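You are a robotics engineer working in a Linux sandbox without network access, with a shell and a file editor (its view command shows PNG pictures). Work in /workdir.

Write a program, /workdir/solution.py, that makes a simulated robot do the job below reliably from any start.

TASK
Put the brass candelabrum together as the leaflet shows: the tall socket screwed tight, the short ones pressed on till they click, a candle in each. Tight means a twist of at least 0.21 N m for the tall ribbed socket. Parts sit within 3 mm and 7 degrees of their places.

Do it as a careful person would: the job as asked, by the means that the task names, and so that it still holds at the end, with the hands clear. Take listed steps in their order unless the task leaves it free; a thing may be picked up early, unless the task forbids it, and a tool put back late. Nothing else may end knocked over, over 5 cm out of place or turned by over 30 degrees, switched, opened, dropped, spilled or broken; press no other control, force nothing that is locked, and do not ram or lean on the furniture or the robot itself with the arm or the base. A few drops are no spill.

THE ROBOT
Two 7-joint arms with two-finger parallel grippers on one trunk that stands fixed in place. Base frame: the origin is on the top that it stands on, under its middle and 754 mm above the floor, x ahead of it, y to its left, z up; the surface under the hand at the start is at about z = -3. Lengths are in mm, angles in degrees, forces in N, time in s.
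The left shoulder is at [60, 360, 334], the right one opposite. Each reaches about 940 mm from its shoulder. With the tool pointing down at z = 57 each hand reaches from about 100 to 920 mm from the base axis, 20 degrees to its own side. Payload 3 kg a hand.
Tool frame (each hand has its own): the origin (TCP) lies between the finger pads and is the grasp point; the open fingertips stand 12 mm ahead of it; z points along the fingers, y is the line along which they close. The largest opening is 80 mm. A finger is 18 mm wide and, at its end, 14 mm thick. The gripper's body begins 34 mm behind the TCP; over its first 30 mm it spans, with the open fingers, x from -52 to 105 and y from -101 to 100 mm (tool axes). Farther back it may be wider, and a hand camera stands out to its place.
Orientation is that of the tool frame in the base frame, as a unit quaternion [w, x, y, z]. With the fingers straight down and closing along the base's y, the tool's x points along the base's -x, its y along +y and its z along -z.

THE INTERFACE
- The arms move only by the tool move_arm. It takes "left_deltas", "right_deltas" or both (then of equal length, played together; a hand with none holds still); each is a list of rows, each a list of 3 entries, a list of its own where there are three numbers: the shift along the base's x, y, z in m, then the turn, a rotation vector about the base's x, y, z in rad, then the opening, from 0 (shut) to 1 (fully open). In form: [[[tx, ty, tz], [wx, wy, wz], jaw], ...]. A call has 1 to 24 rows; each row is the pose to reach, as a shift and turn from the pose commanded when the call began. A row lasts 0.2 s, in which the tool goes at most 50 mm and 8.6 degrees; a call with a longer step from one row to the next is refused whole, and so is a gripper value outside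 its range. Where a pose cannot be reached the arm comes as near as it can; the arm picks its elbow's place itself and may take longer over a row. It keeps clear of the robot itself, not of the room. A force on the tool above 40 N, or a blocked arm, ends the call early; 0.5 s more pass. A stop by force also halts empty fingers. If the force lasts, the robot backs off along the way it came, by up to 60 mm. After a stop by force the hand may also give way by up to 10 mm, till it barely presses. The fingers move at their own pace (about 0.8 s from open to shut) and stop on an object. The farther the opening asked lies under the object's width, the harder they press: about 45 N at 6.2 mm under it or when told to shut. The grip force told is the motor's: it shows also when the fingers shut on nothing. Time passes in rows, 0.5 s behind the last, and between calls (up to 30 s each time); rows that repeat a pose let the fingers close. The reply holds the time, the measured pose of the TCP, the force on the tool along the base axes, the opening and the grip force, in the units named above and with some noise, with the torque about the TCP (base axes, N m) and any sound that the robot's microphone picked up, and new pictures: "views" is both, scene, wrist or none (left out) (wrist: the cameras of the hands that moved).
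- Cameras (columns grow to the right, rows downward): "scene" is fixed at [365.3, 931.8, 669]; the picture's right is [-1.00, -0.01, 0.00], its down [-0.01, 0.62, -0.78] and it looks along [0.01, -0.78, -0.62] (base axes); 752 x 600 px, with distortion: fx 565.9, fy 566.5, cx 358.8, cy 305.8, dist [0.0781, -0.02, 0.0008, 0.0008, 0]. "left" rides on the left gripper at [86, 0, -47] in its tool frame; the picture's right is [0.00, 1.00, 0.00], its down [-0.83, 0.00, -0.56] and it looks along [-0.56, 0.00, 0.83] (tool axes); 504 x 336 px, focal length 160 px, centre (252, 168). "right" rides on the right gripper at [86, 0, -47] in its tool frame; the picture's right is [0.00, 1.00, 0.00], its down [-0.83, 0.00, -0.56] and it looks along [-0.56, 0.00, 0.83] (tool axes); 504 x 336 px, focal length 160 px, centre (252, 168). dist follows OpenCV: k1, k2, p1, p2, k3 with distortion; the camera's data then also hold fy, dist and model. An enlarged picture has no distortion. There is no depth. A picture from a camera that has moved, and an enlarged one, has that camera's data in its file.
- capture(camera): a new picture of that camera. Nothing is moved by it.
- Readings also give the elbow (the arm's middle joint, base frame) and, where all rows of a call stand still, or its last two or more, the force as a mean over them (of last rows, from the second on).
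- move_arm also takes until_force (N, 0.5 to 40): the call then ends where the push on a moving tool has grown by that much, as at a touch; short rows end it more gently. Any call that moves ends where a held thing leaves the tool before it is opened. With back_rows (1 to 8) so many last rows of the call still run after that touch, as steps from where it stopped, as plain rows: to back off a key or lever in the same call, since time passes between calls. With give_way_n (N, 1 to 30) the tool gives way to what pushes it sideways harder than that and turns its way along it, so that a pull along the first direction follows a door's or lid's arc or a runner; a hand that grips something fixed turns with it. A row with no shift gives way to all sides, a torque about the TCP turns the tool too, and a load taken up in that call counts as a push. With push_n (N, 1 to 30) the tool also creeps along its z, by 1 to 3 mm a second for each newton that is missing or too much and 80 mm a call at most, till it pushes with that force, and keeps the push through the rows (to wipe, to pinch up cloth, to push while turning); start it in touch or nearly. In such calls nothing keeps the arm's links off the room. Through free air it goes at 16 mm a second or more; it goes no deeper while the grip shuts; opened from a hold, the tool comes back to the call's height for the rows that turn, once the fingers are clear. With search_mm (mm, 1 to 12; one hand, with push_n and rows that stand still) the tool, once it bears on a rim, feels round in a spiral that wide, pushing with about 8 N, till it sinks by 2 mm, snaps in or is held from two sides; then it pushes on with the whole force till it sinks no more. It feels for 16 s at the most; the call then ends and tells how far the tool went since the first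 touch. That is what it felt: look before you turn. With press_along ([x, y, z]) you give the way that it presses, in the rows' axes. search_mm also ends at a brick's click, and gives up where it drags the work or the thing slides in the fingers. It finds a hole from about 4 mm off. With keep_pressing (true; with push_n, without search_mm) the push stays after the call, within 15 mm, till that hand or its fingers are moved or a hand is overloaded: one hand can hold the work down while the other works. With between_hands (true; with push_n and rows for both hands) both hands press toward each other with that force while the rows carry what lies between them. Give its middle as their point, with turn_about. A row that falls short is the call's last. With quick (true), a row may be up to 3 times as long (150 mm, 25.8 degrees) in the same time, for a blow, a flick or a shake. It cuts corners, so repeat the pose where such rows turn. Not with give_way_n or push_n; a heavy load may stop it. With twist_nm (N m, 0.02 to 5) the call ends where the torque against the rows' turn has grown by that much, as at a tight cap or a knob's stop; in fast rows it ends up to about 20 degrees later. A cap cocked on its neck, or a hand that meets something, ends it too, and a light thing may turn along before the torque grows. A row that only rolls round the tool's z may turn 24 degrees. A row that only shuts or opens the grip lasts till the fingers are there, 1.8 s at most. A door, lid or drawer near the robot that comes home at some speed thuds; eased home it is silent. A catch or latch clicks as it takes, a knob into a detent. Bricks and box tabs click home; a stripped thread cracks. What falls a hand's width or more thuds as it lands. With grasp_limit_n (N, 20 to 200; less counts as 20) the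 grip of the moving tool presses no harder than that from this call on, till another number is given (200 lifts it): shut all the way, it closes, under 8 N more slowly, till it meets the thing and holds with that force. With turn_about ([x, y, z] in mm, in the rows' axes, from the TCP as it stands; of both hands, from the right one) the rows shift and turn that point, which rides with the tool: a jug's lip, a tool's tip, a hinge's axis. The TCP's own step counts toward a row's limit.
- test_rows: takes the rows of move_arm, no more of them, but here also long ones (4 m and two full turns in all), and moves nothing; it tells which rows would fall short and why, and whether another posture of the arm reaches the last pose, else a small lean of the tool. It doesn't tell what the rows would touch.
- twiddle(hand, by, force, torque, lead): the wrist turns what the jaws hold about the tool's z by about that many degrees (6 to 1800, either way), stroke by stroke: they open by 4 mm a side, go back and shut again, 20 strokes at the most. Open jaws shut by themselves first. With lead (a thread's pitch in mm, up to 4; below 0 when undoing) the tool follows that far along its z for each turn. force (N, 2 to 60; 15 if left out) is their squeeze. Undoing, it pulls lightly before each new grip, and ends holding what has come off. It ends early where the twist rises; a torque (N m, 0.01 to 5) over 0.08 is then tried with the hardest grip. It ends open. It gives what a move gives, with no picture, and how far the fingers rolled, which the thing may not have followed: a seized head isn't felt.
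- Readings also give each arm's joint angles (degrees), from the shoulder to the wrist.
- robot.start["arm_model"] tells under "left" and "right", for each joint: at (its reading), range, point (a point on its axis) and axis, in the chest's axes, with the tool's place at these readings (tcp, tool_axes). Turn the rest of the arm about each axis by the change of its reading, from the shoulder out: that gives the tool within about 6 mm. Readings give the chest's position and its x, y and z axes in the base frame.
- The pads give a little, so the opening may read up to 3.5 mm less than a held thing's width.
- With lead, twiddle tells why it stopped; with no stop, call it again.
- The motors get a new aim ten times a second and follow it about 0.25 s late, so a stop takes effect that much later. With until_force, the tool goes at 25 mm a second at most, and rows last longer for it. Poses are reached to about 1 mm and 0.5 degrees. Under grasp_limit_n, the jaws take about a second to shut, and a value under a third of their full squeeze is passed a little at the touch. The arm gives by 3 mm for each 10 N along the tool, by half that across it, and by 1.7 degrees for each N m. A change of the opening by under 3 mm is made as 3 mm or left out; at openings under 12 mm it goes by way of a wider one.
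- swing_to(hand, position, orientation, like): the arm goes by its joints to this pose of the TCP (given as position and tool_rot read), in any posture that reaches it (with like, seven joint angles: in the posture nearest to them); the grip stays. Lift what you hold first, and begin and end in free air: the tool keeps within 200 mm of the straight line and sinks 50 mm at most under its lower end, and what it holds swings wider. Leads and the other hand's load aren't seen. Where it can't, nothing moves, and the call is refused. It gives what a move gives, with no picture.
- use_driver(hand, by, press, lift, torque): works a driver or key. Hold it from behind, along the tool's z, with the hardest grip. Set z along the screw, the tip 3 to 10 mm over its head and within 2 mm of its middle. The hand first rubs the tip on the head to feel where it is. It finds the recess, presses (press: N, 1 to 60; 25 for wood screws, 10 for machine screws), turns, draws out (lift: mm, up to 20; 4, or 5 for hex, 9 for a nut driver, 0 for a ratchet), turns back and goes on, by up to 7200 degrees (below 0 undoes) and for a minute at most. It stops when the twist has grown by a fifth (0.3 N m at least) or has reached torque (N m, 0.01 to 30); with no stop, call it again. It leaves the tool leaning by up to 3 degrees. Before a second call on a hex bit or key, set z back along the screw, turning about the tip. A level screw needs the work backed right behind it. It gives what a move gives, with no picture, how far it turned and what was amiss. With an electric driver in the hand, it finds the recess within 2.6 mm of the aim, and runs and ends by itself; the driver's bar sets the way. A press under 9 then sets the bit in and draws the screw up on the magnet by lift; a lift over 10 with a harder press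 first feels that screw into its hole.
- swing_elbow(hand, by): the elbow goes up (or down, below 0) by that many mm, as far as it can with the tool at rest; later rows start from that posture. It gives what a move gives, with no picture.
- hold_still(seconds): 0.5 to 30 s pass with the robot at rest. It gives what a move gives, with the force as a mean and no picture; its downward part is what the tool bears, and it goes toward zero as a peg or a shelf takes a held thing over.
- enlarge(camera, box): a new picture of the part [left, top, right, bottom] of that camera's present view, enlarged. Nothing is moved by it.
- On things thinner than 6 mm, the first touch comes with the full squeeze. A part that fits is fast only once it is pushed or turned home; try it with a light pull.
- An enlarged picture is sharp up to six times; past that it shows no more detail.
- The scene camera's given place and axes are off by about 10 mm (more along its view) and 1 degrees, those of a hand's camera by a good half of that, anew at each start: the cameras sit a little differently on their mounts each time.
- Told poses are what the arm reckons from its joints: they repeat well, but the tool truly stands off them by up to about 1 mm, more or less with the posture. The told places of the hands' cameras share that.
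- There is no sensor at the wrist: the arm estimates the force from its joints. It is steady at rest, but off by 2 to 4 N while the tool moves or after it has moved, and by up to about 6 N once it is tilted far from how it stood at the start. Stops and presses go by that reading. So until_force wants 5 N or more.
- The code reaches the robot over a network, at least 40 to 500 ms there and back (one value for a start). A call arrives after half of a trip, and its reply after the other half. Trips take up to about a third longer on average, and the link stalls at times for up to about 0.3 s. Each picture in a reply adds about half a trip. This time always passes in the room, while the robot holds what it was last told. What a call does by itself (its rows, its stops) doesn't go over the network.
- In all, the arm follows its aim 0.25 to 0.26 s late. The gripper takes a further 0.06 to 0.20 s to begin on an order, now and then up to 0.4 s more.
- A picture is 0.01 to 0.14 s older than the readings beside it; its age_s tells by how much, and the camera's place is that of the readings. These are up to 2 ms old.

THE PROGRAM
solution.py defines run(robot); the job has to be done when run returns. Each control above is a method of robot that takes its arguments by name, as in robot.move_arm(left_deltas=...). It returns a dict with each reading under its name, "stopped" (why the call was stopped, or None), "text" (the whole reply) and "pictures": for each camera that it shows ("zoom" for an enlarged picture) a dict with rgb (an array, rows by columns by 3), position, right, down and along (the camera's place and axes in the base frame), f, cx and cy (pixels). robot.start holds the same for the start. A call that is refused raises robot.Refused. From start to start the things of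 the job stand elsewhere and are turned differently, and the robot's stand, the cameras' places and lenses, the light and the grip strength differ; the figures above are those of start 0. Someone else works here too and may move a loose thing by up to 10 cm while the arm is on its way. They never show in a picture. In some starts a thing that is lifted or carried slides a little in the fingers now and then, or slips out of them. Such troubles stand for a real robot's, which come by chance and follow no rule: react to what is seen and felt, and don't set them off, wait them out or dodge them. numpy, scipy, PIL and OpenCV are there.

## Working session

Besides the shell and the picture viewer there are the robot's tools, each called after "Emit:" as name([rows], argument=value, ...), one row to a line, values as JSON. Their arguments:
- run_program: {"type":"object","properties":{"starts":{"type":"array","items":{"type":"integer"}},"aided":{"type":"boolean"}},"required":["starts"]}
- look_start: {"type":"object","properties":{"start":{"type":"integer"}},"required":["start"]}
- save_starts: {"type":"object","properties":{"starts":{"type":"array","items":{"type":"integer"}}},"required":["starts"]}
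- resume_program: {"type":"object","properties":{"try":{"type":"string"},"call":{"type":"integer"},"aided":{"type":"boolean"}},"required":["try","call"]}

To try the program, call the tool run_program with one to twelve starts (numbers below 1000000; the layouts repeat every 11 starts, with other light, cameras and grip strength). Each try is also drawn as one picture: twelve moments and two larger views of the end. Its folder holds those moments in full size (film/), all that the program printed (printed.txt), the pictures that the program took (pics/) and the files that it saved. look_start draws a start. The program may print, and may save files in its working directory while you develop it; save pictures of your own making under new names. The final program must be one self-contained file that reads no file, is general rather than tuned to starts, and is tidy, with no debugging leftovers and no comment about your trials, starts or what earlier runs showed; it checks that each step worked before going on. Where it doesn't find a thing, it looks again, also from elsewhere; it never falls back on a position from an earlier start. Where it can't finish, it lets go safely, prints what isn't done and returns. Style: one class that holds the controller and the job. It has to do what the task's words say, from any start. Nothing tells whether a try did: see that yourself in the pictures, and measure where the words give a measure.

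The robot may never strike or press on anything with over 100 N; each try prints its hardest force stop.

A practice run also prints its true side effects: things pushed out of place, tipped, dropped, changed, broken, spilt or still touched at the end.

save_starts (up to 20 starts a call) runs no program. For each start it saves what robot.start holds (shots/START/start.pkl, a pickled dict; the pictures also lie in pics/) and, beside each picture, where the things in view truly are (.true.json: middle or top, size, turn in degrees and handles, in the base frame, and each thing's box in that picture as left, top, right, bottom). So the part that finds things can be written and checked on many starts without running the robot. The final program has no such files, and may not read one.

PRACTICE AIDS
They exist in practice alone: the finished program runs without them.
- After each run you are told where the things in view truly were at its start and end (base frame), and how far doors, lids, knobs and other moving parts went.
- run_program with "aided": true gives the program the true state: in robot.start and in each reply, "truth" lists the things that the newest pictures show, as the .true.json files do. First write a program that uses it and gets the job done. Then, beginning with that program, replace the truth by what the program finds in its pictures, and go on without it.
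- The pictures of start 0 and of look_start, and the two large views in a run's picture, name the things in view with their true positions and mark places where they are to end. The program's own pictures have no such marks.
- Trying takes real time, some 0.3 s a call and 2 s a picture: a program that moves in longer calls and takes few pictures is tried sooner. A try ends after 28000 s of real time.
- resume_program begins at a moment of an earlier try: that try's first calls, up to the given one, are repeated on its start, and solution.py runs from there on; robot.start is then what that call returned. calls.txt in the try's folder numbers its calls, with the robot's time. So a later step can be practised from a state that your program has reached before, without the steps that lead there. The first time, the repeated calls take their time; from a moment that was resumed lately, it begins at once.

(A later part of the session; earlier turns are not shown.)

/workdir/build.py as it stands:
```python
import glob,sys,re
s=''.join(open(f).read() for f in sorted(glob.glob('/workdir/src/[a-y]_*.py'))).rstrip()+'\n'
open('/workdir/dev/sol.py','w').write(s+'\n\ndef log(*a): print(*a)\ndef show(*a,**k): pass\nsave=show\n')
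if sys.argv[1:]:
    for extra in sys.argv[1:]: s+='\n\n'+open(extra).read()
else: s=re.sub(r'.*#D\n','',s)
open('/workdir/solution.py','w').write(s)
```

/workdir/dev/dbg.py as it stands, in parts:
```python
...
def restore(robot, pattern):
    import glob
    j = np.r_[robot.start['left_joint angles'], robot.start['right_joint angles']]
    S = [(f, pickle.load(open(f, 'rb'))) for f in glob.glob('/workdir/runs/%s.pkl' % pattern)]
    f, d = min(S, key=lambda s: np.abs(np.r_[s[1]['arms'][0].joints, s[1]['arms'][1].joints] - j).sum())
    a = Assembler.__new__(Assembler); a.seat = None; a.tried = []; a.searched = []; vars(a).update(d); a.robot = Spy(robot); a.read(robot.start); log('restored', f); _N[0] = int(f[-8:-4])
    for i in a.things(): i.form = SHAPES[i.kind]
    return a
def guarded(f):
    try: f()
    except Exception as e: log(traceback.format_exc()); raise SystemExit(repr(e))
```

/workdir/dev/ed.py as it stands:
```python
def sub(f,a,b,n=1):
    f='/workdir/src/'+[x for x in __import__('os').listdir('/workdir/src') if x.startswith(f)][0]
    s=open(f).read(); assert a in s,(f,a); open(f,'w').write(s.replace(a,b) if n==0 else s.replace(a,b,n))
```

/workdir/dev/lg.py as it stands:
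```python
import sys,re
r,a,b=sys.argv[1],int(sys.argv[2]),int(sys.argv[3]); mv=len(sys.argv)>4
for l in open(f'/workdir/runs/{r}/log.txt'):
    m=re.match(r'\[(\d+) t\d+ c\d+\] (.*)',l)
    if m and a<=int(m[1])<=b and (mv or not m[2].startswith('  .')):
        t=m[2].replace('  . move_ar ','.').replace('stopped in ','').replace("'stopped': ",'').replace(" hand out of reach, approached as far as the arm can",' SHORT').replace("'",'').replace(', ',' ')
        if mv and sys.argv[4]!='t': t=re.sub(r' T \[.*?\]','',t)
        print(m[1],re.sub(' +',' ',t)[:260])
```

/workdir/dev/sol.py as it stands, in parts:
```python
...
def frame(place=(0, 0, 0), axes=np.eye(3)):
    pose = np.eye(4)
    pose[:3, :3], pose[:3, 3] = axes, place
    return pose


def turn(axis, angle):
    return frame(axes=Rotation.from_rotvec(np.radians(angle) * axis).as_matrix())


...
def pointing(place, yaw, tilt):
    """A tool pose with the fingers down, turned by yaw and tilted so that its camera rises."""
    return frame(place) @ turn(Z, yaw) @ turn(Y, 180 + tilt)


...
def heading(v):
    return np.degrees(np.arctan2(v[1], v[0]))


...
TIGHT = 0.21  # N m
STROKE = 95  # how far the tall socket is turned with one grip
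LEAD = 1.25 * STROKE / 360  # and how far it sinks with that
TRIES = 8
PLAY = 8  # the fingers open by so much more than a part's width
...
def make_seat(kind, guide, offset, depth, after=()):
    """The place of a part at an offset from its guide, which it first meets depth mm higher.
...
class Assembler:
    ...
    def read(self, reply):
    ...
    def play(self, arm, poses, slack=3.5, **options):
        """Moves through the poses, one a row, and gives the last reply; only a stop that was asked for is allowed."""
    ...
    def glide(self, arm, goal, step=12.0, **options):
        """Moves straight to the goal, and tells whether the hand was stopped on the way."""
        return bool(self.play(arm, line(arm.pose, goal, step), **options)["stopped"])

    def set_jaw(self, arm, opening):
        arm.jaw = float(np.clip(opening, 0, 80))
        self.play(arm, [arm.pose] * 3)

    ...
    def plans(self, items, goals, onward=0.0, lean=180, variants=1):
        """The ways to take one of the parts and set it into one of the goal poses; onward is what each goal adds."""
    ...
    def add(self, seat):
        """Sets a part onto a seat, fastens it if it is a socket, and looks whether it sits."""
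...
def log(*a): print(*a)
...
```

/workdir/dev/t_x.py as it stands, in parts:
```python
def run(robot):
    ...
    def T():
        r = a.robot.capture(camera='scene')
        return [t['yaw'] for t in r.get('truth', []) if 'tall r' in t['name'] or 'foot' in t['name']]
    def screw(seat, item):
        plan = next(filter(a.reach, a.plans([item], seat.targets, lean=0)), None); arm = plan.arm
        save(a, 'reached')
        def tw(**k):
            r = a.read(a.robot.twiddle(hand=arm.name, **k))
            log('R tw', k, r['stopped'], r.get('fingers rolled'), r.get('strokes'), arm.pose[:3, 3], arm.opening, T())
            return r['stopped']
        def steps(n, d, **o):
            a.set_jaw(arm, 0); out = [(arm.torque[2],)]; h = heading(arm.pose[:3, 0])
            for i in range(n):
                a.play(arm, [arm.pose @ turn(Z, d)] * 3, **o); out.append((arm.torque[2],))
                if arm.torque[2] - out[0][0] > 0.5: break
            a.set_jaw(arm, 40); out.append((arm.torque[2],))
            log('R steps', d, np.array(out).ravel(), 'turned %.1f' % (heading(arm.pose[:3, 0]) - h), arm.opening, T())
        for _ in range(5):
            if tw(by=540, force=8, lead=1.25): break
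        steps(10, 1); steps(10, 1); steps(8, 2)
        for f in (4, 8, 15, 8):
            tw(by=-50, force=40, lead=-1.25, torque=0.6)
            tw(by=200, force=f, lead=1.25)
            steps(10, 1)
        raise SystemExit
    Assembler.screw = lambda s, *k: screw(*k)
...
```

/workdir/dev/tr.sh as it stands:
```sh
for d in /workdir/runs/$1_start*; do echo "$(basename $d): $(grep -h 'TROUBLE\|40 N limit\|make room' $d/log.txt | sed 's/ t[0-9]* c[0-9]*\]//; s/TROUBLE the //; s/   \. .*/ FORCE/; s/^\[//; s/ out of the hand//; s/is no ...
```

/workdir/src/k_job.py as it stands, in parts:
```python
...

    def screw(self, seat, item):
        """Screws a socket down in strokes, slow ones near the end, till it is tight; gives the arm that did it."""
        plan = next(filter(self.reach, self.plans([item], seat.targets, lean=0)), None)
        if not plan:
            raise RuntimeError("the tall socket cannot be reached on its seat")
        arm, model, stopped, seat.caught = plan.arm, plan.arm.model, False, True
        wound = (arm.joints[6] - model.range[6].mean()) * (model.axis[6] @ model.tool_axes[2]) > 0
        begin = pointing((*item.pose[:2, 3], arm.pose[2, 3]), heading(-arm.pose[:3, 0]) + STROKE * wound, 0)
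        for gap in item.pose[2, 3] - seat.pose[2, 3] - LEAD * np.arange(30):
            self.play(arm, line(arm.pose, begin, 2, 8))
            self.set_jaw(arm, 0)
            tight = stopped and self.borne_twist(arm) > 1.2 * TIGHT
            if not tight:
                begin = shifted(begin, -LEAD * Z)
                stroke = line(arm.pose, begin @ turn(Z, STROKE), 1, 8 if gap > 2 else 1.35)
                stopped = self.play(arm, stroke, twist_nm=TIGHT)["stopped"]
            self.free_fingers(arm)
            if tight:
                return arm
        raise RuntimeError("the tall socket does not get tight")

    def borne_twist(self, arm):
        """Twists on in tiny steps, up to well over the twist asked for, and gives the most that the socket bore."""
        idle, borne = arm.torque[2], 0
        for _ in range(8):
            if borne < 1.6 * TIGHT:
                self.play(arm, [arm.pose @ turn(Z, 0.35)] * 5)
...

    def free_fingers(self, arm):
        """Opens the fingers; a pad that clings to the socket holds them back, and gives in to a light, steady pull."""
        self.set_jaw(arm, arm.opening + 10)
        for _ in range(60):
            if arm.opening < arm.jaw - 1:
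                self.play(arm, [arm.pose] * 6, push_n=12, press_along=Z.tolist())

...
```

Emit:
resume_program(try="034_start28", call=380, aided=true)

```text
start 28: the program ran to its end; ended at 923 s after 133 calls; force stops 0; side effects: none; picture: runs/036_start28/film.png
truly, at the start (base frame, mm): candelabrum foot middle [230.0, 119.0, 80.0], turned -118.0 degrees; brass ball middle [261.0, 482.0, 17.0], turned -38.0 degrees; curved arm middle [397.0, 392.0, 17.0], turned -89.0 degrees; curved arm middle [335.0, 391.0, 17.0], turned -89.0 degrees; drip pan middle [267.0, 415.0, 7.0], turned -89.0 degrees; short candle middle [397.0, -74.0, 52.0], turned -89.0 degrees; drip pan middle [267.0, 340.0, 7.0], turned -89.0 degrees; short candle middle [398.0, -126.0, 52.0], turned -89.0 degrees; drip pan middle [197.0, 379.0, 7.0], turned -89.0 degrees; short candle middle [399.0, -178.0, 52.0], turned -89.0 degrees; drip pan middle [174.0, 292.0, 7.0], turned -154.0 degrees; short candle middle [399.0, -230.0, 52.0], turned -89.0 degrees; drip pan middle [207.0, -91.0, 7.0], turned -89.0 degrees; short candle middle [400.0, -282.0, 52.0], turned -89.0 degrees; tall ribbed socket middle [268.0, -110.0, 19.0], turned 121.0 degrees; short socket middle [330.0, -142.0, 17.0], turned -125.0 degrees
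truly, at the end (base frame, mm): candelabrum foot middle [229.0, 119.0, 80.0], turned -118.0 degrees; tall column middle [229.0, 120.0, 57.0], turned 34.0 degrees; brass ball middle [229.0, 119.0, 139.0], turned -143.0 degrees; curved arm middle [229.0, 119.0, 107.0], turned -28.0 degrees; curved arm middle [229.0, 119.0, 123.0], turned -118.0 degrees; drip pan middle [267.0, 415.0, 7.0], turned -89.0 degrees; short candle middle [397.0, -74.0, 52.0], turned -89.0 degrees; drip pan middle [267.0, 340.0, 7.0], turned -89.0 degrees; short candle middle [398.0, -126.0, 52.0], turned -89.0 degrees; drip pan middle [197.0, 379.0, 7.0], turned -89.0 degrees; short candle middle [399.0, -178.0, 52.0], turned -89.0 degrees; drip pan middle [216.0, -265.0, 7.0], turned -107.0 degrees; short candle middle [399.0, -230.0, 52.0], turned -89.0 degrees; drip pan middle [229.0, 119.0, 159.0], turned -119.0 degrees; short candle middle [400.0, -282.0, 52.0], turned -89.0 degrees; tall ribbed socket middle [229.0, 119.0, 185.0], turned -25.0 degrees
```

```bash
cd /workdir; grep "\] R " runs/036_start28/log.txt | cut -c1-260; tail -3 runs/036_start28/log.txt | cut -c1-200
```

```text
[418 t598 c2] R tw {'by': 540, 'force': 8, 'lead': 1.25} None 540.0 4 [229.5 119.4 206.9] 46.9 [-118.0, -170.0]
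[420 t638 c2] R tw {'by': 540, 'force': 8, 'lead': 1.25} None 540.0 4 [229.  119.  204.9] 46.9 [-118.0, 7.0]
[422 t690 c2] R tw {'by': 540, 'force': 8, 'lead': 1.25} it turns too hard, or the strokes slip, at about 0.52 N m 402.0 6 [231.1 119.3 202.9] 46.2 [-118.0, -13.0]
[428 t697 c2] R steps 1 [-0.14  0.11  0.24  0.51 -0.06] turned -3.0 39.9 [-118.0, -14.0]
[435 t705 c2] R steps 1 [-0.05  0.39  0.41  0.42  0.51  0.06] turned -4.0 40.3 [-118.0, -17.0]
[446 t717 c2] R steps 2 [0.06 0.54 0.48 0.35 0.32 0.26 0.27 0.3  0.33 0.02] turned -15.7 39.9 [-118.0, -19.0]
[448 t732 c2] R tw {'by': -50, 'force': 40, 'lead': -1.25, 'torque': 0.6} None -50.0 2 [231.2 120.8 203. ] 46.9 [-118.0, 14.0]
[450 t759 c2] R tw {'by': 200, 'force': 4, 'lead': 1.25} it turns too hard, or the strokes slip, at about 0.37 N m 31.0 4 [231.9 120.4 202.5] 44.9 [-118.0, -14.0]
[463 t774 c2] R steps 1 [ 0.03  0.21  0.33  0.37  0.38  0.33  0.33  0.23  0.3   0.38  0.29 -0.02] turned -9.4 39.9 [-118.0, -20.0]
[465 t781 c2] R tw {'by': -50, 'force': 40, 'lead': -1.25, 'torque': 0.6} None -50.0 1 [231.7 122.7 202.6] 45.9 [-118.0, 16.0]
[467 t810 c2] R tw {'by': 200, 'force': 8, 'lead': 1.25} it turns too hard, or the strokes slip, at about 0.46 N m 60.0 4 [228.1 118.2 201.8] 44.9 [-118.0, -21.0]
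[479 t824 c2] R steps 1 [-0.16  0.13  0.31  0.26  0.31  0.23  0.3   0.25  0.3   0.38 -0.07] turned -9.2 40.3 [-118.0, -25.0]
[481 t838 c2] R tw {'by': -50, 'force': 40, 'lead': -1.25, 'torque': 0.6} None -50.0 2 [230.7 120.3 202. ] 46.2 [-118.0, -15.0]
[483 t859 c2] R tw {'by': 200, 'force': 15, 'lead': 1.25} it turns too hard, or the strokes slip, at about 0.52 N m 22.0 3 [230.2 119.4 201.5] 45.9 [-118.0, -21.0]
[496 t873 c2] R steps 1 [-0.04  0.23  0.22  0.32  0.3   0.32  0.25  0.21  0.16  0.23  0.23 -0.05] turned -10.1 39.9 [-118.0, -22.0]
[498 t880 c2] R tw {'by': -50, 'force': 40, 'lead': -1.25, 'torque': 0.6} None -50.0 1 [230.6 121.3 202.8] 45.9 [-118.0, 7.0]
[500 t908 c2] R tw {'by': 200, 'force': 8, 'lead': 1.25} it turns too hard, or the strokes slip, at about 0.43 N m 46.0 4 [230.4 121.3 202.1] 45.2 [-118.0, -21.0]
[513 t923 c2] R steps 1 [-0.04  0.37  0.38  0.38  0.4   0.43  0.43  0.4   0.37  0.43  0.47  0.1 ] turned -10.2 39.6 [-118.0, -25.0]
[511 t922 c2]   . move_ar r 3  [231.0, 121.2, 202.0] F [-0.2, -3.8, 0.1] T [0.28, -0.18, 0.47] o 29.7 24.8 [  24    6   46  134   -7   41 -146] 
[512 t923 c2]   . move_ar r 3  [231.0, 121.2, 201.9] F [-1.0, -3.5, -0.1] T [0.25, -0.2, 0.1] o 39.6 0.0 [  24    6   46  134   -7   41 -146] 
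[513 t923 c2] R steps 1 [-0.04  0.37  0.38  0.38  0.4   0.43  0.43  0.4   0.37  0.43  0.47  0.1 ] turned -10.2 39.6 [-118.0, -25.0]
```

```bash
cd /workdir; ls runs/036_start28/state; python3 - <<'E'
s=open('/workdir/dev/t_x.py').read()
i=s.index("        for _ in range(5):"); j=s.index("        raise SystemExit")
s=s[:i]+'''        for k in range(8):
            steps(8, 1)
        for _ in range(10):
            if tw(by=540, force=10, lead=1.25, torque=0.08) and steps(8, 1) > 0.3: break
        steps(8, 1)
        for f, t in ((10, 0.08), (5, 0.08), (10, 0.15), (20, 0.08), (10, 0.08)):
            tw(by=-90, force=40, lead=-1.25, torque=0.6)
            tw(by=200, force=f, lead=1.25, torque=t)
            steps(8, 1); steps(8, 1)
'''+s[j:]
s=s.replace("arm.opening, T())\n        for k","arm.opening, T()); return out[-2][0] - out[-1][0]\n        for k")
open('/workdir/dev/t_x.py','w').write(s)
E
python3 build.py dev/dbg.py dev/t_x.py
```

```text
0380.pkl
0416.pkl
```

Emit:
resume_program(try="034_start28", call=380, aided=true)

```text
start 28: the program ran to its end; ended at 1093 s after 299 calls; force stops 0; side effects: none; picture: runs/037_start28/film.png
truly, at the start (base frame, mm): candelabrum foot middle [230.0, 119.0, 80.0], turned -118.0 degrees; brass ball middle [261.0, 482.0, 17.0], turned -38.0 degrees; curved arm middle [397.0, 392.0, 17.0], turned -89.0 degrees; curved arm middle [335.0, 391.0, 17.0], turned -89.0 degrees; drip pan middle [267.0, 415.0, 7.0], turned -89.0 degrees; short candle middle [397.0, -74.0, 52.0], turned -89.0 degrees; drip pan middle [267.0, 340.0, 7.0], turned -89.0 degrees; short candle middle [398.0, -126.0, 52.0], turned -89.0 degrees; drip pan middle [197.0, 379.0, 7.0], turned -89.0 degrees; short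 candle middle [399.0, -178.0, 52.0], turned -89.0 degrees; drip pan middle [174.0, 292.0, 7.0], turned -154.0 degrees; short candle middle [399.0, -230.0, 52.0], turned -89.0 degrees; drip pan middle [207.0, -91.0, 7.0], turned -89.0 degrees; short candle middle [400.0, -282.0, 52.0], turned -89.0 degrees; tall ribbed socket middle [268.0, -110.0, 19.0], turned 121.0 degrees; short socket middle [330.0, -142.0, 17.0], turned -125.0 degrees
truly, at the end (base frame, mm): candelabrum foot middle [230.0, 119.0, 80.0], turned -118.0 degrees; tall column middle [230.0, 120.0, 57.0], turned 34.0 degrees; brass ball middle [230.0, 119.0, 139.0], turned -144.0 degrees; curved arm middle [230.0, 119.0, 107.0], turned -28.0 degrees; curved arm middle [230.0, 119.0, 123.0], turned -118.0 degrees; drip pan middle [267.0, 415.0, 7.0], turned -89.0 degrees; short candle middle [397.0, -74.0, 52.0], turned -89.0 degrees; drip pan middle [267.0, 340.0, 7.0], turned -89.0 degrees; short candle middle [398.0, -126.0, 52.0], turned -89.0 degrees; drip pan middle [197.0, 379.0, 7.0], turned -89.0 degrees; short candle middle [399.0, -178.0, 52.0], turned -89.0 degrees; drip pan middle [216.0, -265.0, 7.0], turned -107.0 degrees; short candle middle [399.0, -230.0, 52.0], turned -89.0 degrees; drip pan middle [230.0, 119.0, 159.0], turned -120.0 degrees; tall ribbed socket middle [230.0, 119.0, 185.0], turned 10.0 degrees; short socket middle [328.0, -141.0, 17.0], turned 148.0 degrees
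```

```bash
cd /workdir; grep "\] R " runs/037_start28/log.txt | cut -d' ' -f1,5- | cut -c1-260; tail -1 runs/037_start28/log.txt | cut -c1-200
```

```text
[427 steps 1 [ 0.25  0.27  0.22  0.09  0.02  0.16  0.09  0.05 -0.1  -0.11] turned -7.8 39.9 [-118.0, 2.0]
[438 steps 1 [-0.11 -0.05 -0.03  0.07  0.07  0.12  0.11  0.12  0.11  0.03] turned -8.0 39.9 [-118.0, -6.0]
[449 steps 1 [ 0.05  0.11  0.17  0.12  0.06 -0.03 -0.05  0.03  0.09  0.03] turned -8.0 39.9 [-118.0, -14.0]
[460 steps 1 [0.   0.01 0.07 0.12 0.11 0.1  0.08 0.21 0.17 0.1 ] turned -8.3 39.9 [-118.0, -23.0]
[471 steps 1 [ 0.08  0.01 -0.08 -0.03 -0.05 -0.04 -0.1  -0.1  -0.02 -0.04] turned -8.0 39.9 [-118.0, -31.0]
[482 steps 1 [-0.07  0.02  0.05  0.06  0.06  0.03  0.01  0.02  0.08  0.22] turned -7.8 39.9 [-118.0, -38.0]
[493 steps 1 [0.22 0.14 0.08 0.15 0.09 0.11 0.12 0.16 0.18 0.2 ] turned -8.3 39.9 [-118.0, -47.0]
[504 steps 1 [0.18 0.1  0.09 0.2  0.2  0.1  0.01 0.05 0.12 0.1 ] turned -7.7 39.9 [-118.0, -55.0]
[506 tw {'by': 540, 'force': 10, 'lead': 1.25, 'torque': 0.08} None 540.0 4 [229.2 119.  206.9] 45.5 [-118.0, 124.0]
[508 tw {'by': 540, 'force': 10, 'lead': 1.25, 'torque': 0.08} None 540.0 4 [229.1 119.8 204.2] 45.5 [-118.0, -56.0]
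[510 tw {'by': 540, 'force': 10, 'lead': 1.25, 'torque': 0.08} the twist at the wrist rose to the torque asked for 267.0 6 [229.2 119.2 201.9] 45.9 [-118.0, 10.0]
[521 steps 1 [0.02 0.13 0.17 0.23 0.2  0.32 0.35 0.28 0.37 0.16] turned -7.8 39.9 [-118.0, 3.0]
[523 tw {'by': 540, 'force': 10, 'lead': 1.25, 'torque': 0.08} the twist at the wrist rose to the torque asked for 0.0 2 [229.2 119.2 201.8] 44.9 [-118.0, 2.0]
[534 steps 1 [-0.09  0.16  0.21  0.22  0.25  0.32  0.34  0.37  0.29  0.02] turned -7.9 39.9 [-118.0, -5.0]
[536 tw {'by': 540, 'force': 10, 'lead': 1.25, 'torque': 0.08} the twist at the wrist rose to the torque asked for 1.0 2 [229.3 119.3 201.8] 44.9 [-118.0, -7.0]
[545 steps 1 [-0.09  0.21  0.29  0.29  0.4   0.41  0.47  0.01] turned -5.8 39.9 [-118.0, -12.0]
[549 steps 1 [-0.03  0.49  0.02] turned -1.5 40.3 [-118.0, -12.0]
[551 tw {'by': -90, 'force': 40, 'lead': -1.25, 'torque': 0.6} None -90.0 2 [229.2 119.2 202. ] 44.9 [-118.0, 76.0]
[553 tw {'by': 200, 'force': 10, 'lead': 1.25, 'torque': 0.08} the twist at the wrist rose to the torque asked for 41.0 2 [229.4 119.  202. ] 44.9 [-118.0, 22.0]
[564 steps 1 [0.04 0.18 0.18 0.16 0.2  0.07 0.18 0.13 0.16 0.06] turned -8.0 39.9 [-118.0, 14.0]
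[575 steps 1 [0.05 0.15 0.19 0.17 0.15 0.16 0.12 0.18 0.22 0.02] turned -8.1 39.9 [-118.0, 6.0]
[577 tw {'by': -90, 'force': 40, 'lead': -1.25, 'torque': 0.6} None -90.0 2 [229.4 119.2 202.1] 45.9 [-118.0, 97.0]
[579 tw {'by': 200, 'force': 5, 'lead': 1.25, 'torque': 0.08} the twist at the wrist rose to the torque asked for 63.0 3 [229.3 119.  201.7] 45.9 [-118.0, 15.0]
[590 steps 1 [0.03 0.14 0.1  0.11 0.18 0.14 0.22 0.21 0.23 0.06] turned -7.7 39.9 [-118.0, 8.0]
[601 steps 1 [0.06 0.27 0.18 0.19 0.13 0.2  0.25 0.18 0.27 0.04] turned -8.0 39.9 [-118.0, 0.0]
[603 tw {'by': -90, 'force': 40, 'lead': -1.25, 'torque': 0.6} None -90.0 2 [229.3 119.2 201.8] 45.9 [-118.0, 91.0]
[605 tw {'by': 200, 'force': 10, 'lead': 1.25, 'torque': 0.15} the twist at the wrist rose to the torque asked for 86.0 3 [229.4 119.2 201.2] 46.5 [-118.0, 7.0]
[616 steps 1 [0.04 0.24 0.32 0.29 0.3  0.38 0.35 0.26 0.29 0.  ] turned -7.9 40.3 [-118.0, -1.0]
[627 steps 1 [0.02 0.22 0.35 0.21 0.23 0.27 0.36 0.36 0.36 0.07] turned -8.1 40.3 [-118.0, -4.0]
[629 tw {'by': -90, 'force': 40, 'lead': -1.25, 'torque': 0.6} None -90.0 2 [229.4 119.6 201.3] 45.2 [-118.0, 86.0]
[631 tw {'by': 200, 'force': 20, 'lead': 1.25, 'torque': 0.08} the twist at the wrist rose to the torque asked for 64.0 3 [229.1 118.9 200.9] 45.2 [-118.0, 22.0]
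[642 steps 1 [ 0.06  0.09  0.07  0.12 -0.01 -0.01  0.01  0.1   0.12  0.  ] turned -7.8 40.3 [-118.0, 15.0]
[653 steps 1 [-0.01  0.08  0.1   0.03  0.02  0.04  0.   -0.02  0.04 -0.14] turned -8.2 40.3 [-118.0, 7.0]
[655 tw {'by': -90, 'force': 40, 'lead': -1.25, 'torque': 0.6} None -90.0 2 [229.6 118.7 201.1] 45.2 [-118.0, 97.0]
[657 tw {'by': 200, 'force': 10, 'lead': 1.25, 'torque': 0.08} the twist at the wrist rose to the torque asked for 64.0 3 [229.8 119.3 200.3] 45.2 [-118.0, 26.0]
[668 steps 1 [0.07 0.22 0.17 0.13 0.16 0.15 0.23 0.21 0.13 0.06] turned -7.9 40.3 [-118.0, 18.0]
[679 steps 1 [ 0.08  0.19  0.13  0.1   0.14  0.1   0.12  0.14  0.21 -0.01] turned -8.2 40.3 [-118.0, 10.0]
[679 t1093 c3] R steps 1 [ 0.08  0.19  0.13  0.1   0.14  0.1   0.12  0.14  0.21 -0.01] turned -8.2 40.3 [-118.0, 10.0]
```

```bash
cd /workdir; for d in runs/027_start*; do echo -n "$(basename $d) "; grep -h "twiddle" $d/log.txt | grep -o "o [0-9.]* \|rolled': '[0-9.]*\|strokes': '[0-9]*" | sed "s/rolled': '//; s/strokes': '/x/" | tr '\n' ' '; echo; done
```

```text
027_start22 o 45.0  540.0 x5 o 45.0  540.0 x5 o 45.3  374.0 x5 
027_start23 o 45.9  540.0 x4 o 45.1  540.0 x4 o 45.4  364.0 x5 
027_start24 o 46.1  540.0 x5 o 45.1  540.0 x5 o 42.6  405.0 x5 
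027_start25 o 45.9  540.0 x4 o 45.9  540.0 x4 o 46.5  366.0 x4 
027_start26 o 45.8  540.0 x4 o 46.8  540.0 x4 o 46.0  362.0 x5 
027_start28 o 45.9  540.0 x4 o 45.9  540.0 x4 o 46.2  378.0 x5 
027_start30 o 45.6  540.0 x5 o 46.2  540.0 x5 o 45.4  369.0 x5 
027_start31 o 44.7  540.0 x6 o 45.5  540.0 x5 o 46.0  356.0 x5 
027_start32 o 45.0  540.0 x5 o 45.0  540.0 x5 o 45.2  370.0 x5 
027_start38 o 46.2  540.0 x5 o 44.9  540.0 x5 o 45.4  349.0 x5 
027_start40 o 45.8  540.0 x5 o 46.5  540.0 x5 o 46.3  350.0 x5 
```

```bash
cd /workdir/dev; python3 - <<'E'
from ed import sub
s=open('../src/k_job.py').read()
i=s.index("    def screw(self"); j=s.index("    def free_fingers")
s=s[:i]+'''    def screw(self, seat, item):
        """Screws a socket down till it bears more than the twist asked for; gives the arm that did it."""
        plan = next(filter(self.reach, self.plans([item], seat.targets, lean=0)), None)
        if not plan:
            raise RuntimeError("the tall socket cannot be reached on its seat")
        arm, hold, seat.caught = plan.arm, plan.arm.pose[:3, 3] - 3 * Z, True
        for _ in range(10):
            reply = self.read(self.robot.twiddle(hand=arm.name, by=540, force=12, torque=1.2 * TIGHT, lead=PITCH))
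            arm.jaw = arm.opening
            self.glide(arm, pointing(hold, heading(-arm.pose[:3, 0]), 0), 2)
            if reply["stopped"] and self.borne_twist(arm) > 1.1 * TIGHT:
                return arm
        raise RuntimeError("the tall socket does not get tight")

    def borne_twist(self, arm):
        """Turns the socket slowly on by a few degrees, and gives the twist that this took."""
        self.set_jaw(arm, 0)
        twists = [arm.torque[2]]
        for _ in range(6):
            self.play(arm, [arm.pose @ turn(Z, 1)] * 3)
            twists.append(arm.torque[2])
        self.free_fingers(arm)
        log("twists", np.array(twists), arm.torque[2])  #D
        return np.mean(twists[-3:]) - (twists[0] + arm.torque[2]) / 2

'''+s[j:]
open('../src/k_job.py','w').write(s)
sub('e_','''STROKE = 95  # how far the tall socket is turned with one grip
LEAD = 1.25 * STROKE / 360  # and how far it sinks with that
''','''PITCH = 1.25  # of the stem's thread
''')
E
cd ..; python3 dev/lg.py 034_start28 975 1008 m | grep -v identify | cut -c1-170
```

```text
975 .r 3 [114.1 148.6 166.3] F [-0.1 -3.2 -3.1] o 29.7 25.1 [ 79 9 5 135 -1 36 -37] 
978 .r 7 [169.3 182.1 190.9] F [-2.6 -4.9 -2.6] o 29.7 25.0 [ 79 12 -1 126 1 42 -44] 
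980 .r 4 [142.1 164.7 166.4] F [-1.2 -2.1 -0.3] o 29.7 24.9 [ 80 11 1 131 0 37 -41] 
981 grip [0.9 0.86 0.87] [-0.3 0.22 0.07 -0.32 0.11 0. ]
981 aim 0.69 [-2.5 0.1 -0.71]
981 aim 0.83 [-1.6 0.01 -0.99]
982 .r 2 [141.0 166.5 161.8] F [-1.0 -4.6 -1.4] o 29.7 25.3 [ 81 12 1 131 0 36 -40] 
983 .r 5 [141.7 164.6 157.3] F [-1.9 -3.7 -1.0] o 29.7 24.8 [ 80 12 1 132 0 36 -40] 
983 off [ 0.57 -0.76 14.09 0.2 0.09 -0.19]
984 .r 8 {until_force: 7} [141.6 165.1 149.4] F [-0.5 -4.2 -1.7] o 29.7 24.6 [ 80 13 1 132 0 35 -40] {row 7 (right hand): touch}
984 end [ 0.47 -0.26 6.19 0.2 0.09 -0.19]
985 .r 3 [141.6 165.1 149.4] F [-0.4 -4.4 -1.0] o 38.6 0.0 [ 80 13 1 132 0 35 -40] 
986 .r 4 [141.0 164.8 179.5] F [-0.8 -3.9 -2.6] o 38.6 0.0 [ 80 10 1 131 0 39 -40] 
986 plan short socket right 1.9 [141.01 165.87 168.86] z [-0. 0. -1.] x [ 0.5 -0.87 -0. ] lean 0 to [140.94 166.01 116.86] [ 0. -0. 1.]
988 .r 3 [98.2 140.0 233.4] F [-0.4 -5.1 -0.1] o 0.0 20.0 [ 82 0 4 134 0 46 -34] 
990 .r 6 {until_force: 12} [140.8 166.4 189.7] F [-1.7 -4.9 -1.1] o 0.0 19.2 [ 79 9 2 130 -1 41 -38] 
991 refit [ 0.16 -0.73 -0.09 1.12 0.46 0. ]
992 .r 1 [141.3 165.2 188.9] F [-3.6 -3.3 -0.2] o 0.0 20.2 [ 78 8 3 131 0 39 -39] 
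993 .r 6 {until_force: 8} [141.1 164.9 169.6] F [-1.6 -5.0 2.0] o 0.0 19.3 [ 78 11 3 132 0 36 -39] {row 6 (right hand): touch}
994 .r 1 [140.8 165.0 170.6] F [-1.2 -5.2 -0.1] o 0.0 19.1 [ 78 11 3 132 0 36 -39] 
995 .r 5 {until_force: 5} [141.2 165.3 169.8] F [-1.4 -5.8 4.4] o 0.0 20.2 [ 78 11 3 131 -1 38 -38] 
996 .r 6 {push_n: 10 press_along: [0 0 -1]} [140.7 166.2 169.2] F [-2.9 -6.9 11.0] o 0.0 19.7 [ 78 11 3 131 -1 38 -38] 
997 .r 6 {push_n: 14 press_along: [0 0 -1]} [140.8 166.4 168.0] F [-2.4 -6.8 14.0] o 0.0 19.9 [ 78 11 3 131 -1 38 -38] 
998 .r 6 {push_n: 18 press_along: [0 0 -1]} [140.6 166.3 167.3] F [-1.7 -7.4 17.7] o 0.0 19.9 [ 78 12 3 131 -1 38 -38] 
999 .r 6 {push_n: 22 press_along: [0 0 -1]} [140.4 166.4 163.1] F [-5.1 -11.2 21.9] o 0.0 19.9 [ 78 12 3 131 -1 37 -38] {heard: snap}
1000 .r 6 {push_n: 3 press_along: [0 0 -1]} [140.6 166.0 163.3] F [-2.1 -5.0 3.0] o 0.0 19.9 [ 78 12 3 131 -1 37 -38] 
1001 .r 5 [141.2 164.8 181.4] F [-2.0 -4.7 -3.3] o 0.0 20.1 [ 78 10 3 131 -1 40 -38] 
1003 .r 3 [113.4 149.0 181.2] F [-1.0 -4.2 -1.2] o 0.0 19.4 [ 79 7 5 134 -1 39 -35] 
1006 .r 6 [169.1 180.1 181.9] F [-1.7 -4.3 -1.2] o 0.0 19.4 [ 75 13 3 126 -1 41 -40] 
1008 .r 3 [140.8 165.2 181.1] F [-0.1 -3.9 -0.6] o 0.0 19.9 [ 77 10 4 131 -1 40 -37] 
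1008 check short socket 0.83 [-1.54 0.21 -0.79 -0.08 0.06 0. ]
1008 ===== short socket
```

```bash
cd /workdir; for s in 24 28; do grep -h "snap\|check short\|pop\|thud" runs/034_start$s/log.txt | sed 's/ t[0-9]* c[0-9]*//; s/ T \[[^]]*\]//; s/\[ *[-0-9]* *[-0-9]* *[-0-9]* *[-0-9]* *[-0-9]* *[-0-9]* *[-0-9]*\] {/{/; s/, .press_along.*-1\]}//' | cut -c1-130; echo; done; python3 dev/lg.py 034_start24 268 277 t | cut -c1-220
```

```text
[275]   . move_ar r 3  [225.9, -7.5, 175.0] F [-1.0, 0.0, 1.3] o 46.1 0.0 {'stopped': 'stopped in row 1 (right hand): the force on
[1008]   . move_ar r 6 {'push_n': 18 [135.4, 33.9, 169.9] F [-1.8, -3.5, 16.6] o 0.0 19.1 {'heard': 'snap'}
[1018] check short socket 0.82 [ 0.24 -0.28 -0.39 -0.16  0.17  0.  ]
[1086]   . move_ar l 6 {'push_n': 22 [317.7, -48.5, 169.7] F [-1.3, 2.7, 19.3] o 0.0 20.9 {'heard': 'snap'}
[1095] check short socket 0.90 [ 0.18 -0.18 -0.48  0.02 -0.14  0.  ]
[1163]   . move_ar l 6 {'push_n': 22 [185.6, -99.9, 185.4] F [-3.4, 7.9, 24.2] o 0.0 17.8 {'heard': 'snap'}
[1172] check short socket 0.84 [ 0.25 -0.03 -0.23  0.01  0.21 -0.  ]
[1293]   . move_ar r 6 {'push_n': 22 [266.5, 84.4, 185.8] F [-3.4, -2.4, 21.3] o 0.0 20.5 {'heard': 'snap'}
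[1302] check short socket 0.90 [ 0.24 -0.45 -0.57  0.01 -0.02 -0.  ]
[1311] check short socket 0.86 [-0.22 -0.35  0.75 -0.13  0.27 -0.  ]
[1320] check short socket 0.87 [-0.12  0.57  0.35  0.07  0.07 -0.  ]
[1329] check short socket 0.86 [-0.37 -0.42  0.8  -0.07  0.16 -0.  ]
[1338] check short socket 0.85 [-0.02 -0.35 -0.18  0.04 -0.03  0.  ]

[999]   . move_ar r 6 {'push_n': 22 [140.4, 166.4, 163.1] F [-5.1, -11.2, 21.9] o 0.0 19.9 {'heard': 'snap'}
[1008] check short socket 0.83 [-1.54  0.21 -0.79 -0.08  0.06  0.  ]
[1079]   . move_ar l 6 {'push_n': 22 [318.1, 71.1, 163.7] F [-4.5, 4.4, 23.8] o 0.0 19.5 {'heard': 'snap'}
[1088] check short socket 0.84 [-1.17 -0.45 -0.5  -0.17  0.09  0.  ]
[1155]   . move_ar l 6 {'push_n': 22 [183.1, 28.7, 179.5] F [-3.3, 7.2, 22.8] o 0.0 17.2 {'heard': 'snap'}
[1164] check short socket 0.82 [-1.45 -1.63 -0.06 -0.14  0.18  0.  ]
[1235]   . move_ar r 6 {'push_n': 22 [274.8, 207.1, 179.3] F [-3.1, -8.3, 19.7] o 0.0 16.5 {'heard': 'snap'}
[1244] check short socket 0.83 [-1.42 -0.64 -0.69 -0.14  0.1   0.  ]
[1257] check short socket 0.87 [-0.88 -0.6  -1.52  0.11  0.43  0.  ]
[1266] check short socket 0.82 [-0.12 -1.02 -0.76 -0.07  0.11  0.  ]
[1275] check short socket 0.85 [-0.95 -0.85 -1.24 -0.08  0.56  0.  ]
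[1284] check short socket 0.82 [-0.07 -0.39 -0.99 -0.15  0.22 -0.  ]

268 .r 7 [255.6 4.6 226.1] F [1.8 0.8 -1.5] T [-0.33 0.1 0.09] o 43.2 26.1 [ 46 -14 16 151 6 43 -54] 
270 .r 4 [225.7 -6.7 200.3] F [-0.5 -0.8 1.6] T [0.02 -0.11 0.01] o 43.2 26.1 [ 48 -15 18 156 8 38 -52] 
271 grip [0.83 0.79 0.79] [-0.66 0.03 0.09 -0.06 -0.05 0. ]
271 aim 0.72 [-0.51 -0.62 -0.19]
271 aim 0.77 [-0. -0.35 -0.25]
272 .r 2 [225.8 -7.7 194.4] F [-0.5 1.0 2.2] T [-0.19 -0.13 0.07] o 43.2 26.6 [ 48 -14 18 157 8 37 -52] 
273 .r 4 [225.9 -7.4 191.4] F [-1.1 -0.8 1.5] T [-0.12 -0.32 0.13] o 43.2 26.0 [ 47 -14 18 157 7 36 -52] 
273 off [ 0.11 0.22 16.79 0.08 -0. 0.12]
274 .r 9 {until_force: 7} [225.6 -7.9 174.6] F [-1.2 1.3 2.4] T [-0.23 -0.24 0.01] o 43.2 26.0 [ 47 -11 19 158 7 33 -52] {row 9 (right hand): touch}
274 end [-0.19 -0.28 -0.01 0.08 -0. 0.12]
275 .r 3 [225.9 -7.5 175.0] F [-1.0 0.0 1.3] T [-0.25 -0.26 -0.1] o 46.1 0.0 [ 47 -11 19 158 6 33 -51] {row 1 (right hand): the force on the tool passed its limit at 40 N (the readings are from after the stop) heard: thu
275 TROUBLE row 1 (right hand): the force on the tool passed its limit at 40 N (the readings are from after the stop); the commanded pose is now the measured one
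275 ===== trouble
276 .r 3 [226.3 -7.3 194.5] F [1.1 -0.1 -0.9] T [-0.21 0.05 -0.09] o 51.8 0.2 [ 48 -14 18 157 7 37 -52] 
```

```bash
cd /workdir; sed -n 274,276p runs/034_start24/calls.txt; grep -h "^\[275 " runs/034_start24/log.txt | head -1 | cut -c150-700; grep -l "40 N" runs/0*/log.txt | while read f; do echo $f $(grep -c "move_ar.*40 N" $f); done
```

```text
274 432.9 s move_arm
275 433.8 s move_arm
276 435.1 s move_arm
stopped in row 1 (right hand): the force on the tool passed its limit at 40 N (the readings are from after the stop)', 'heard': 'thud'}
runs/017_start29/log.txt 257
runs/017_start31/log.txt 339
runs/023_start22/log.txt 1
runs/027_start24/log.txt 1
runs/030_start28/log.txt 2
runs/031_start40/log.txt 7
runs/034_start24/log.txt 1
```

```bash
cd /workdir; cat > dev/t_x.py <<'E'
def run(robot):
    a = restore(robot, '034_start28/state/038*')
    guarded(lambda: a.add(make_seat('tall socket', a.foot, frame(165 * Z), 10)))
E
python3 build.py dev/dbg.py dev/t_x.py
```

```text
(no output)
```

Emit:
resume_program(try="034_start28", call=380, aided=true)

```text
start 28: the program ran to its end; ended at 690 s after 52 calls; force stops 0; side effects: none; picture: runs/038_start28/film.png
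truly, at the start (base frame, mm): candelabrum foot middle [230.0, 119.0, 80.0], turned -118.0 degrees; brass ball middle [261.0, 482.0, 17.0], turned -38.0 degrees; curved arm middle [397.0, 392.0, 17.0], turned -89.0 degrees; curved arm middle [335.0, 391.0, 17.0], turned -89.0 degrees; drip pan middle [267.0, 415.0, 7.0], turned -89.0 degrees; short candle middle [397.0, -74.0, 52.0], turned -89.0 degrees; drip pan middle [267.0, 340.0, 7.0], turned -89.0 degrees; short candle middle [398.0, -126.0, 52.0], turned -89.0 degrees; drip pan middle [197.0, 379.0, 7.0], turned -89.0 degrees; short candle middle [399.0, -178.0, 52.0], turned -89.0 degrees; drip pan middle [174.0, 292.0, 7.0], turned -154.0 degrees; short candle middle [399.0, -230.0, 52.0], turned -89.0 degrees; drip pan middle [207.0, -91.0, 7.0], turned -89.0 degrees; short candle middle [400.0, -282.0, 52.0], turned -89.0 degrees; tall ribbed socket middle [268.0, -110.0, 19.0], turned 121.0 degrees; short socket middle [330.0, -142.0, 17.0], turned -125.0 degrees
truly, at the end (base frame, mm): candelabrum foot middle [230.0, 119.0, 80.0], turned -118.0 degrees; tall column middle [230.0, 120.0, 57.0], turned 34.0 degrees; brass ball middle [229.0, 119.0, 139.0], turned -143.0 degrees; curved arm middle [230.0, 119.0, 107.0], turned -28.0 degrees; curved arm middle [230.0, 119.0, 123.0], turned -117.0 degrees; drip pan middle [267.0, 415.0, 7.0], turned -89.0 degrees; short candle middle [397.0, -74.0, 52.0], turned -89.0 degrees; drip pan middle [267.0, 340.0, 7.0], turned -89.0 degrees; short candle middle [398.0, -126.0, 52.0], turned -89.0 degrees; drip pan middle [197.0, 379.0, 7.0], turned -89.0 degrees; short candle middle [399.0, -178.0, 52.0], turned -89.0 degrees; drip pan middle [216.0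, -265.0, 7.0], turned -107.0 degrees; short candle middle [399.0, -230.0, 52.0], turned -89.0 degrees; drip pan middle [230.0, 119.0, 159.0], turned -118.0 degrees; tall ribbed socket middle [230.0, 119.0, 185.0], turned -17.0 degrees; short socket middle [328.0, -141.0, 17.0], turned 148.0 degrees
```

```bash
cd /workdir; python3 dev/lg.py 038_start28 416 450 t | cut -c1-220
```

```text
416 .r 9 {until_force: 8} [228.3 119.0 208.6] F [-0.4 -4.8 0.6] T [0.34 -0.16 0.25] o 38.3 0.1 [ 22 5 48 134 -6 43 -151] 
417  . twiddle r 0 {by: 540 force: 12 torque: 0.252 lead: 1.25} [229.5 119.3 206.8] F [-1.6 -2.6 -0.9] T [0.22 -0.12 -0.03] o 45.9 0.1 [ 35 5 36 134 -3 43 27] {fingers rolled: 540.0 strokes: 4}
418 .r 1 [228.4 118.7 205.8] F [0.0 -2.6 -1.0] T [0.24 0.06 0.03] o 45.9 0.0 [ 35 4 36 135 -4 42 28] 
419  . twiddle r 0 {by: 540 force: 12 torque: 0.252 lead: 1.25} [229.1 118.8 203.4] F [-0.3 -1.9 -0.6] T [0.09 -0.05 -0.12] o 45.5 0.0 [ 36 5 34 134 -4 42 28] {fingers rolled: 540.0 strokes: 4}
420 .r 2 [227.5 119.2 206.4] F [-1.7 -2.7 -1.4] T [0.24 -0.04 -0.17] o 45.5 0.0 [ 36 4 35 135 -4 42 27] 
421  . twiddle r 0 {by: 540 force: 12 torque: 0.252 lead: 1.25} [229.4 119.5 204.5] F [-1.4 -1.4 -0.8] T [-0.01 -0.3 -0.04] o 46.2 0.1 [ 34 5 37 134 -5 42 -18] {the twist at the wrist rose to the torque asked for fingers
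422 .r 1 [228.7 119.0 205.5] F [-1.3 -1.5 -0.6] T [0.06 -0.19 -0.01] o 46.2 0.0 [ 34 5 37 134 -4 42 -18] 
423 .r 3 [229.5 119.0 205.4] F [0.6 -1.2 -0.6] T [0.05 -0.27 0.08] o 29.0 24.3 [ 34 5 37 134 -4 42 -18] 
424 .r 3 [229.4 119.0 205.4] F [2.7 -2.3 -1.0] T [0.05 -0.25 0.44] o 29.0 25.0 [ 34 5 37 134 -4 42 -17] 
425 .r 3 [229.4 119.0 205.4] F [2.6 -2.1 -0.9] T [0.0 -0.23 0.45] o 29.0 24.8 [ 34 5 37 134 -4 42 -16] 
426 .r 3 [229.4 119.0 205.4] F [3.1 -2.4 -0.1] T [0.01 -0.29 0.37] o 29.0 25.0 [ 34 5 37 134 -4 42 -16] 
427 .r 3 [229.4 119.0 205.4] F [2.5 -2.9 -0.3] T [0.1 -0.22 0.37] o 29.0 24.7 [ 34 5 36 134 -4 42 -14] 
428 .r 3 [229.4 119.0 205.4] F [3.2 -3.0 -0.3] T [0.06 -0.21 0.35] o 29.0 24.8 [ 34 5 36 134 -4 42 -14] 
429 .r 3 [229.4 119.0 205.4] F [3.8 -2.0 -0.4] T [-0.09 -0.07 0.42] o 29.0 25.5 [ 34 5 36 134 -4 42 -13] 
430 .r 3 [229.4 119.0 205.3] F [-1.3 -1.0 -0.5] T [-0.09 -0.08 -0.09] o 39.3 0.0 [ 34 5 36 134 -4 42 -13] 
430 twists [0.08 0.44 0.45 0.37 0.37 0.35 0.42] -0.09
431 .r 1 [229.4 119.0 205.4] F [-1.3 -0.8 -0.6] T [-0.1 -0.08 -0.1] o 39.3 0.1 [ 34 5 36 134 -4 42 -13] 
432 check tall socket 0.78 [-1.16 1. -0.88 -0.09 0.2 0. ]
```

```bash
cd /workdir; python3 build.py dev/dbg.py; rm -rf src_v39; cp -r src src_v39; df -h . | tail -1
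```

```text
/dev/vda        252G  6.2G   75G   8% /
```

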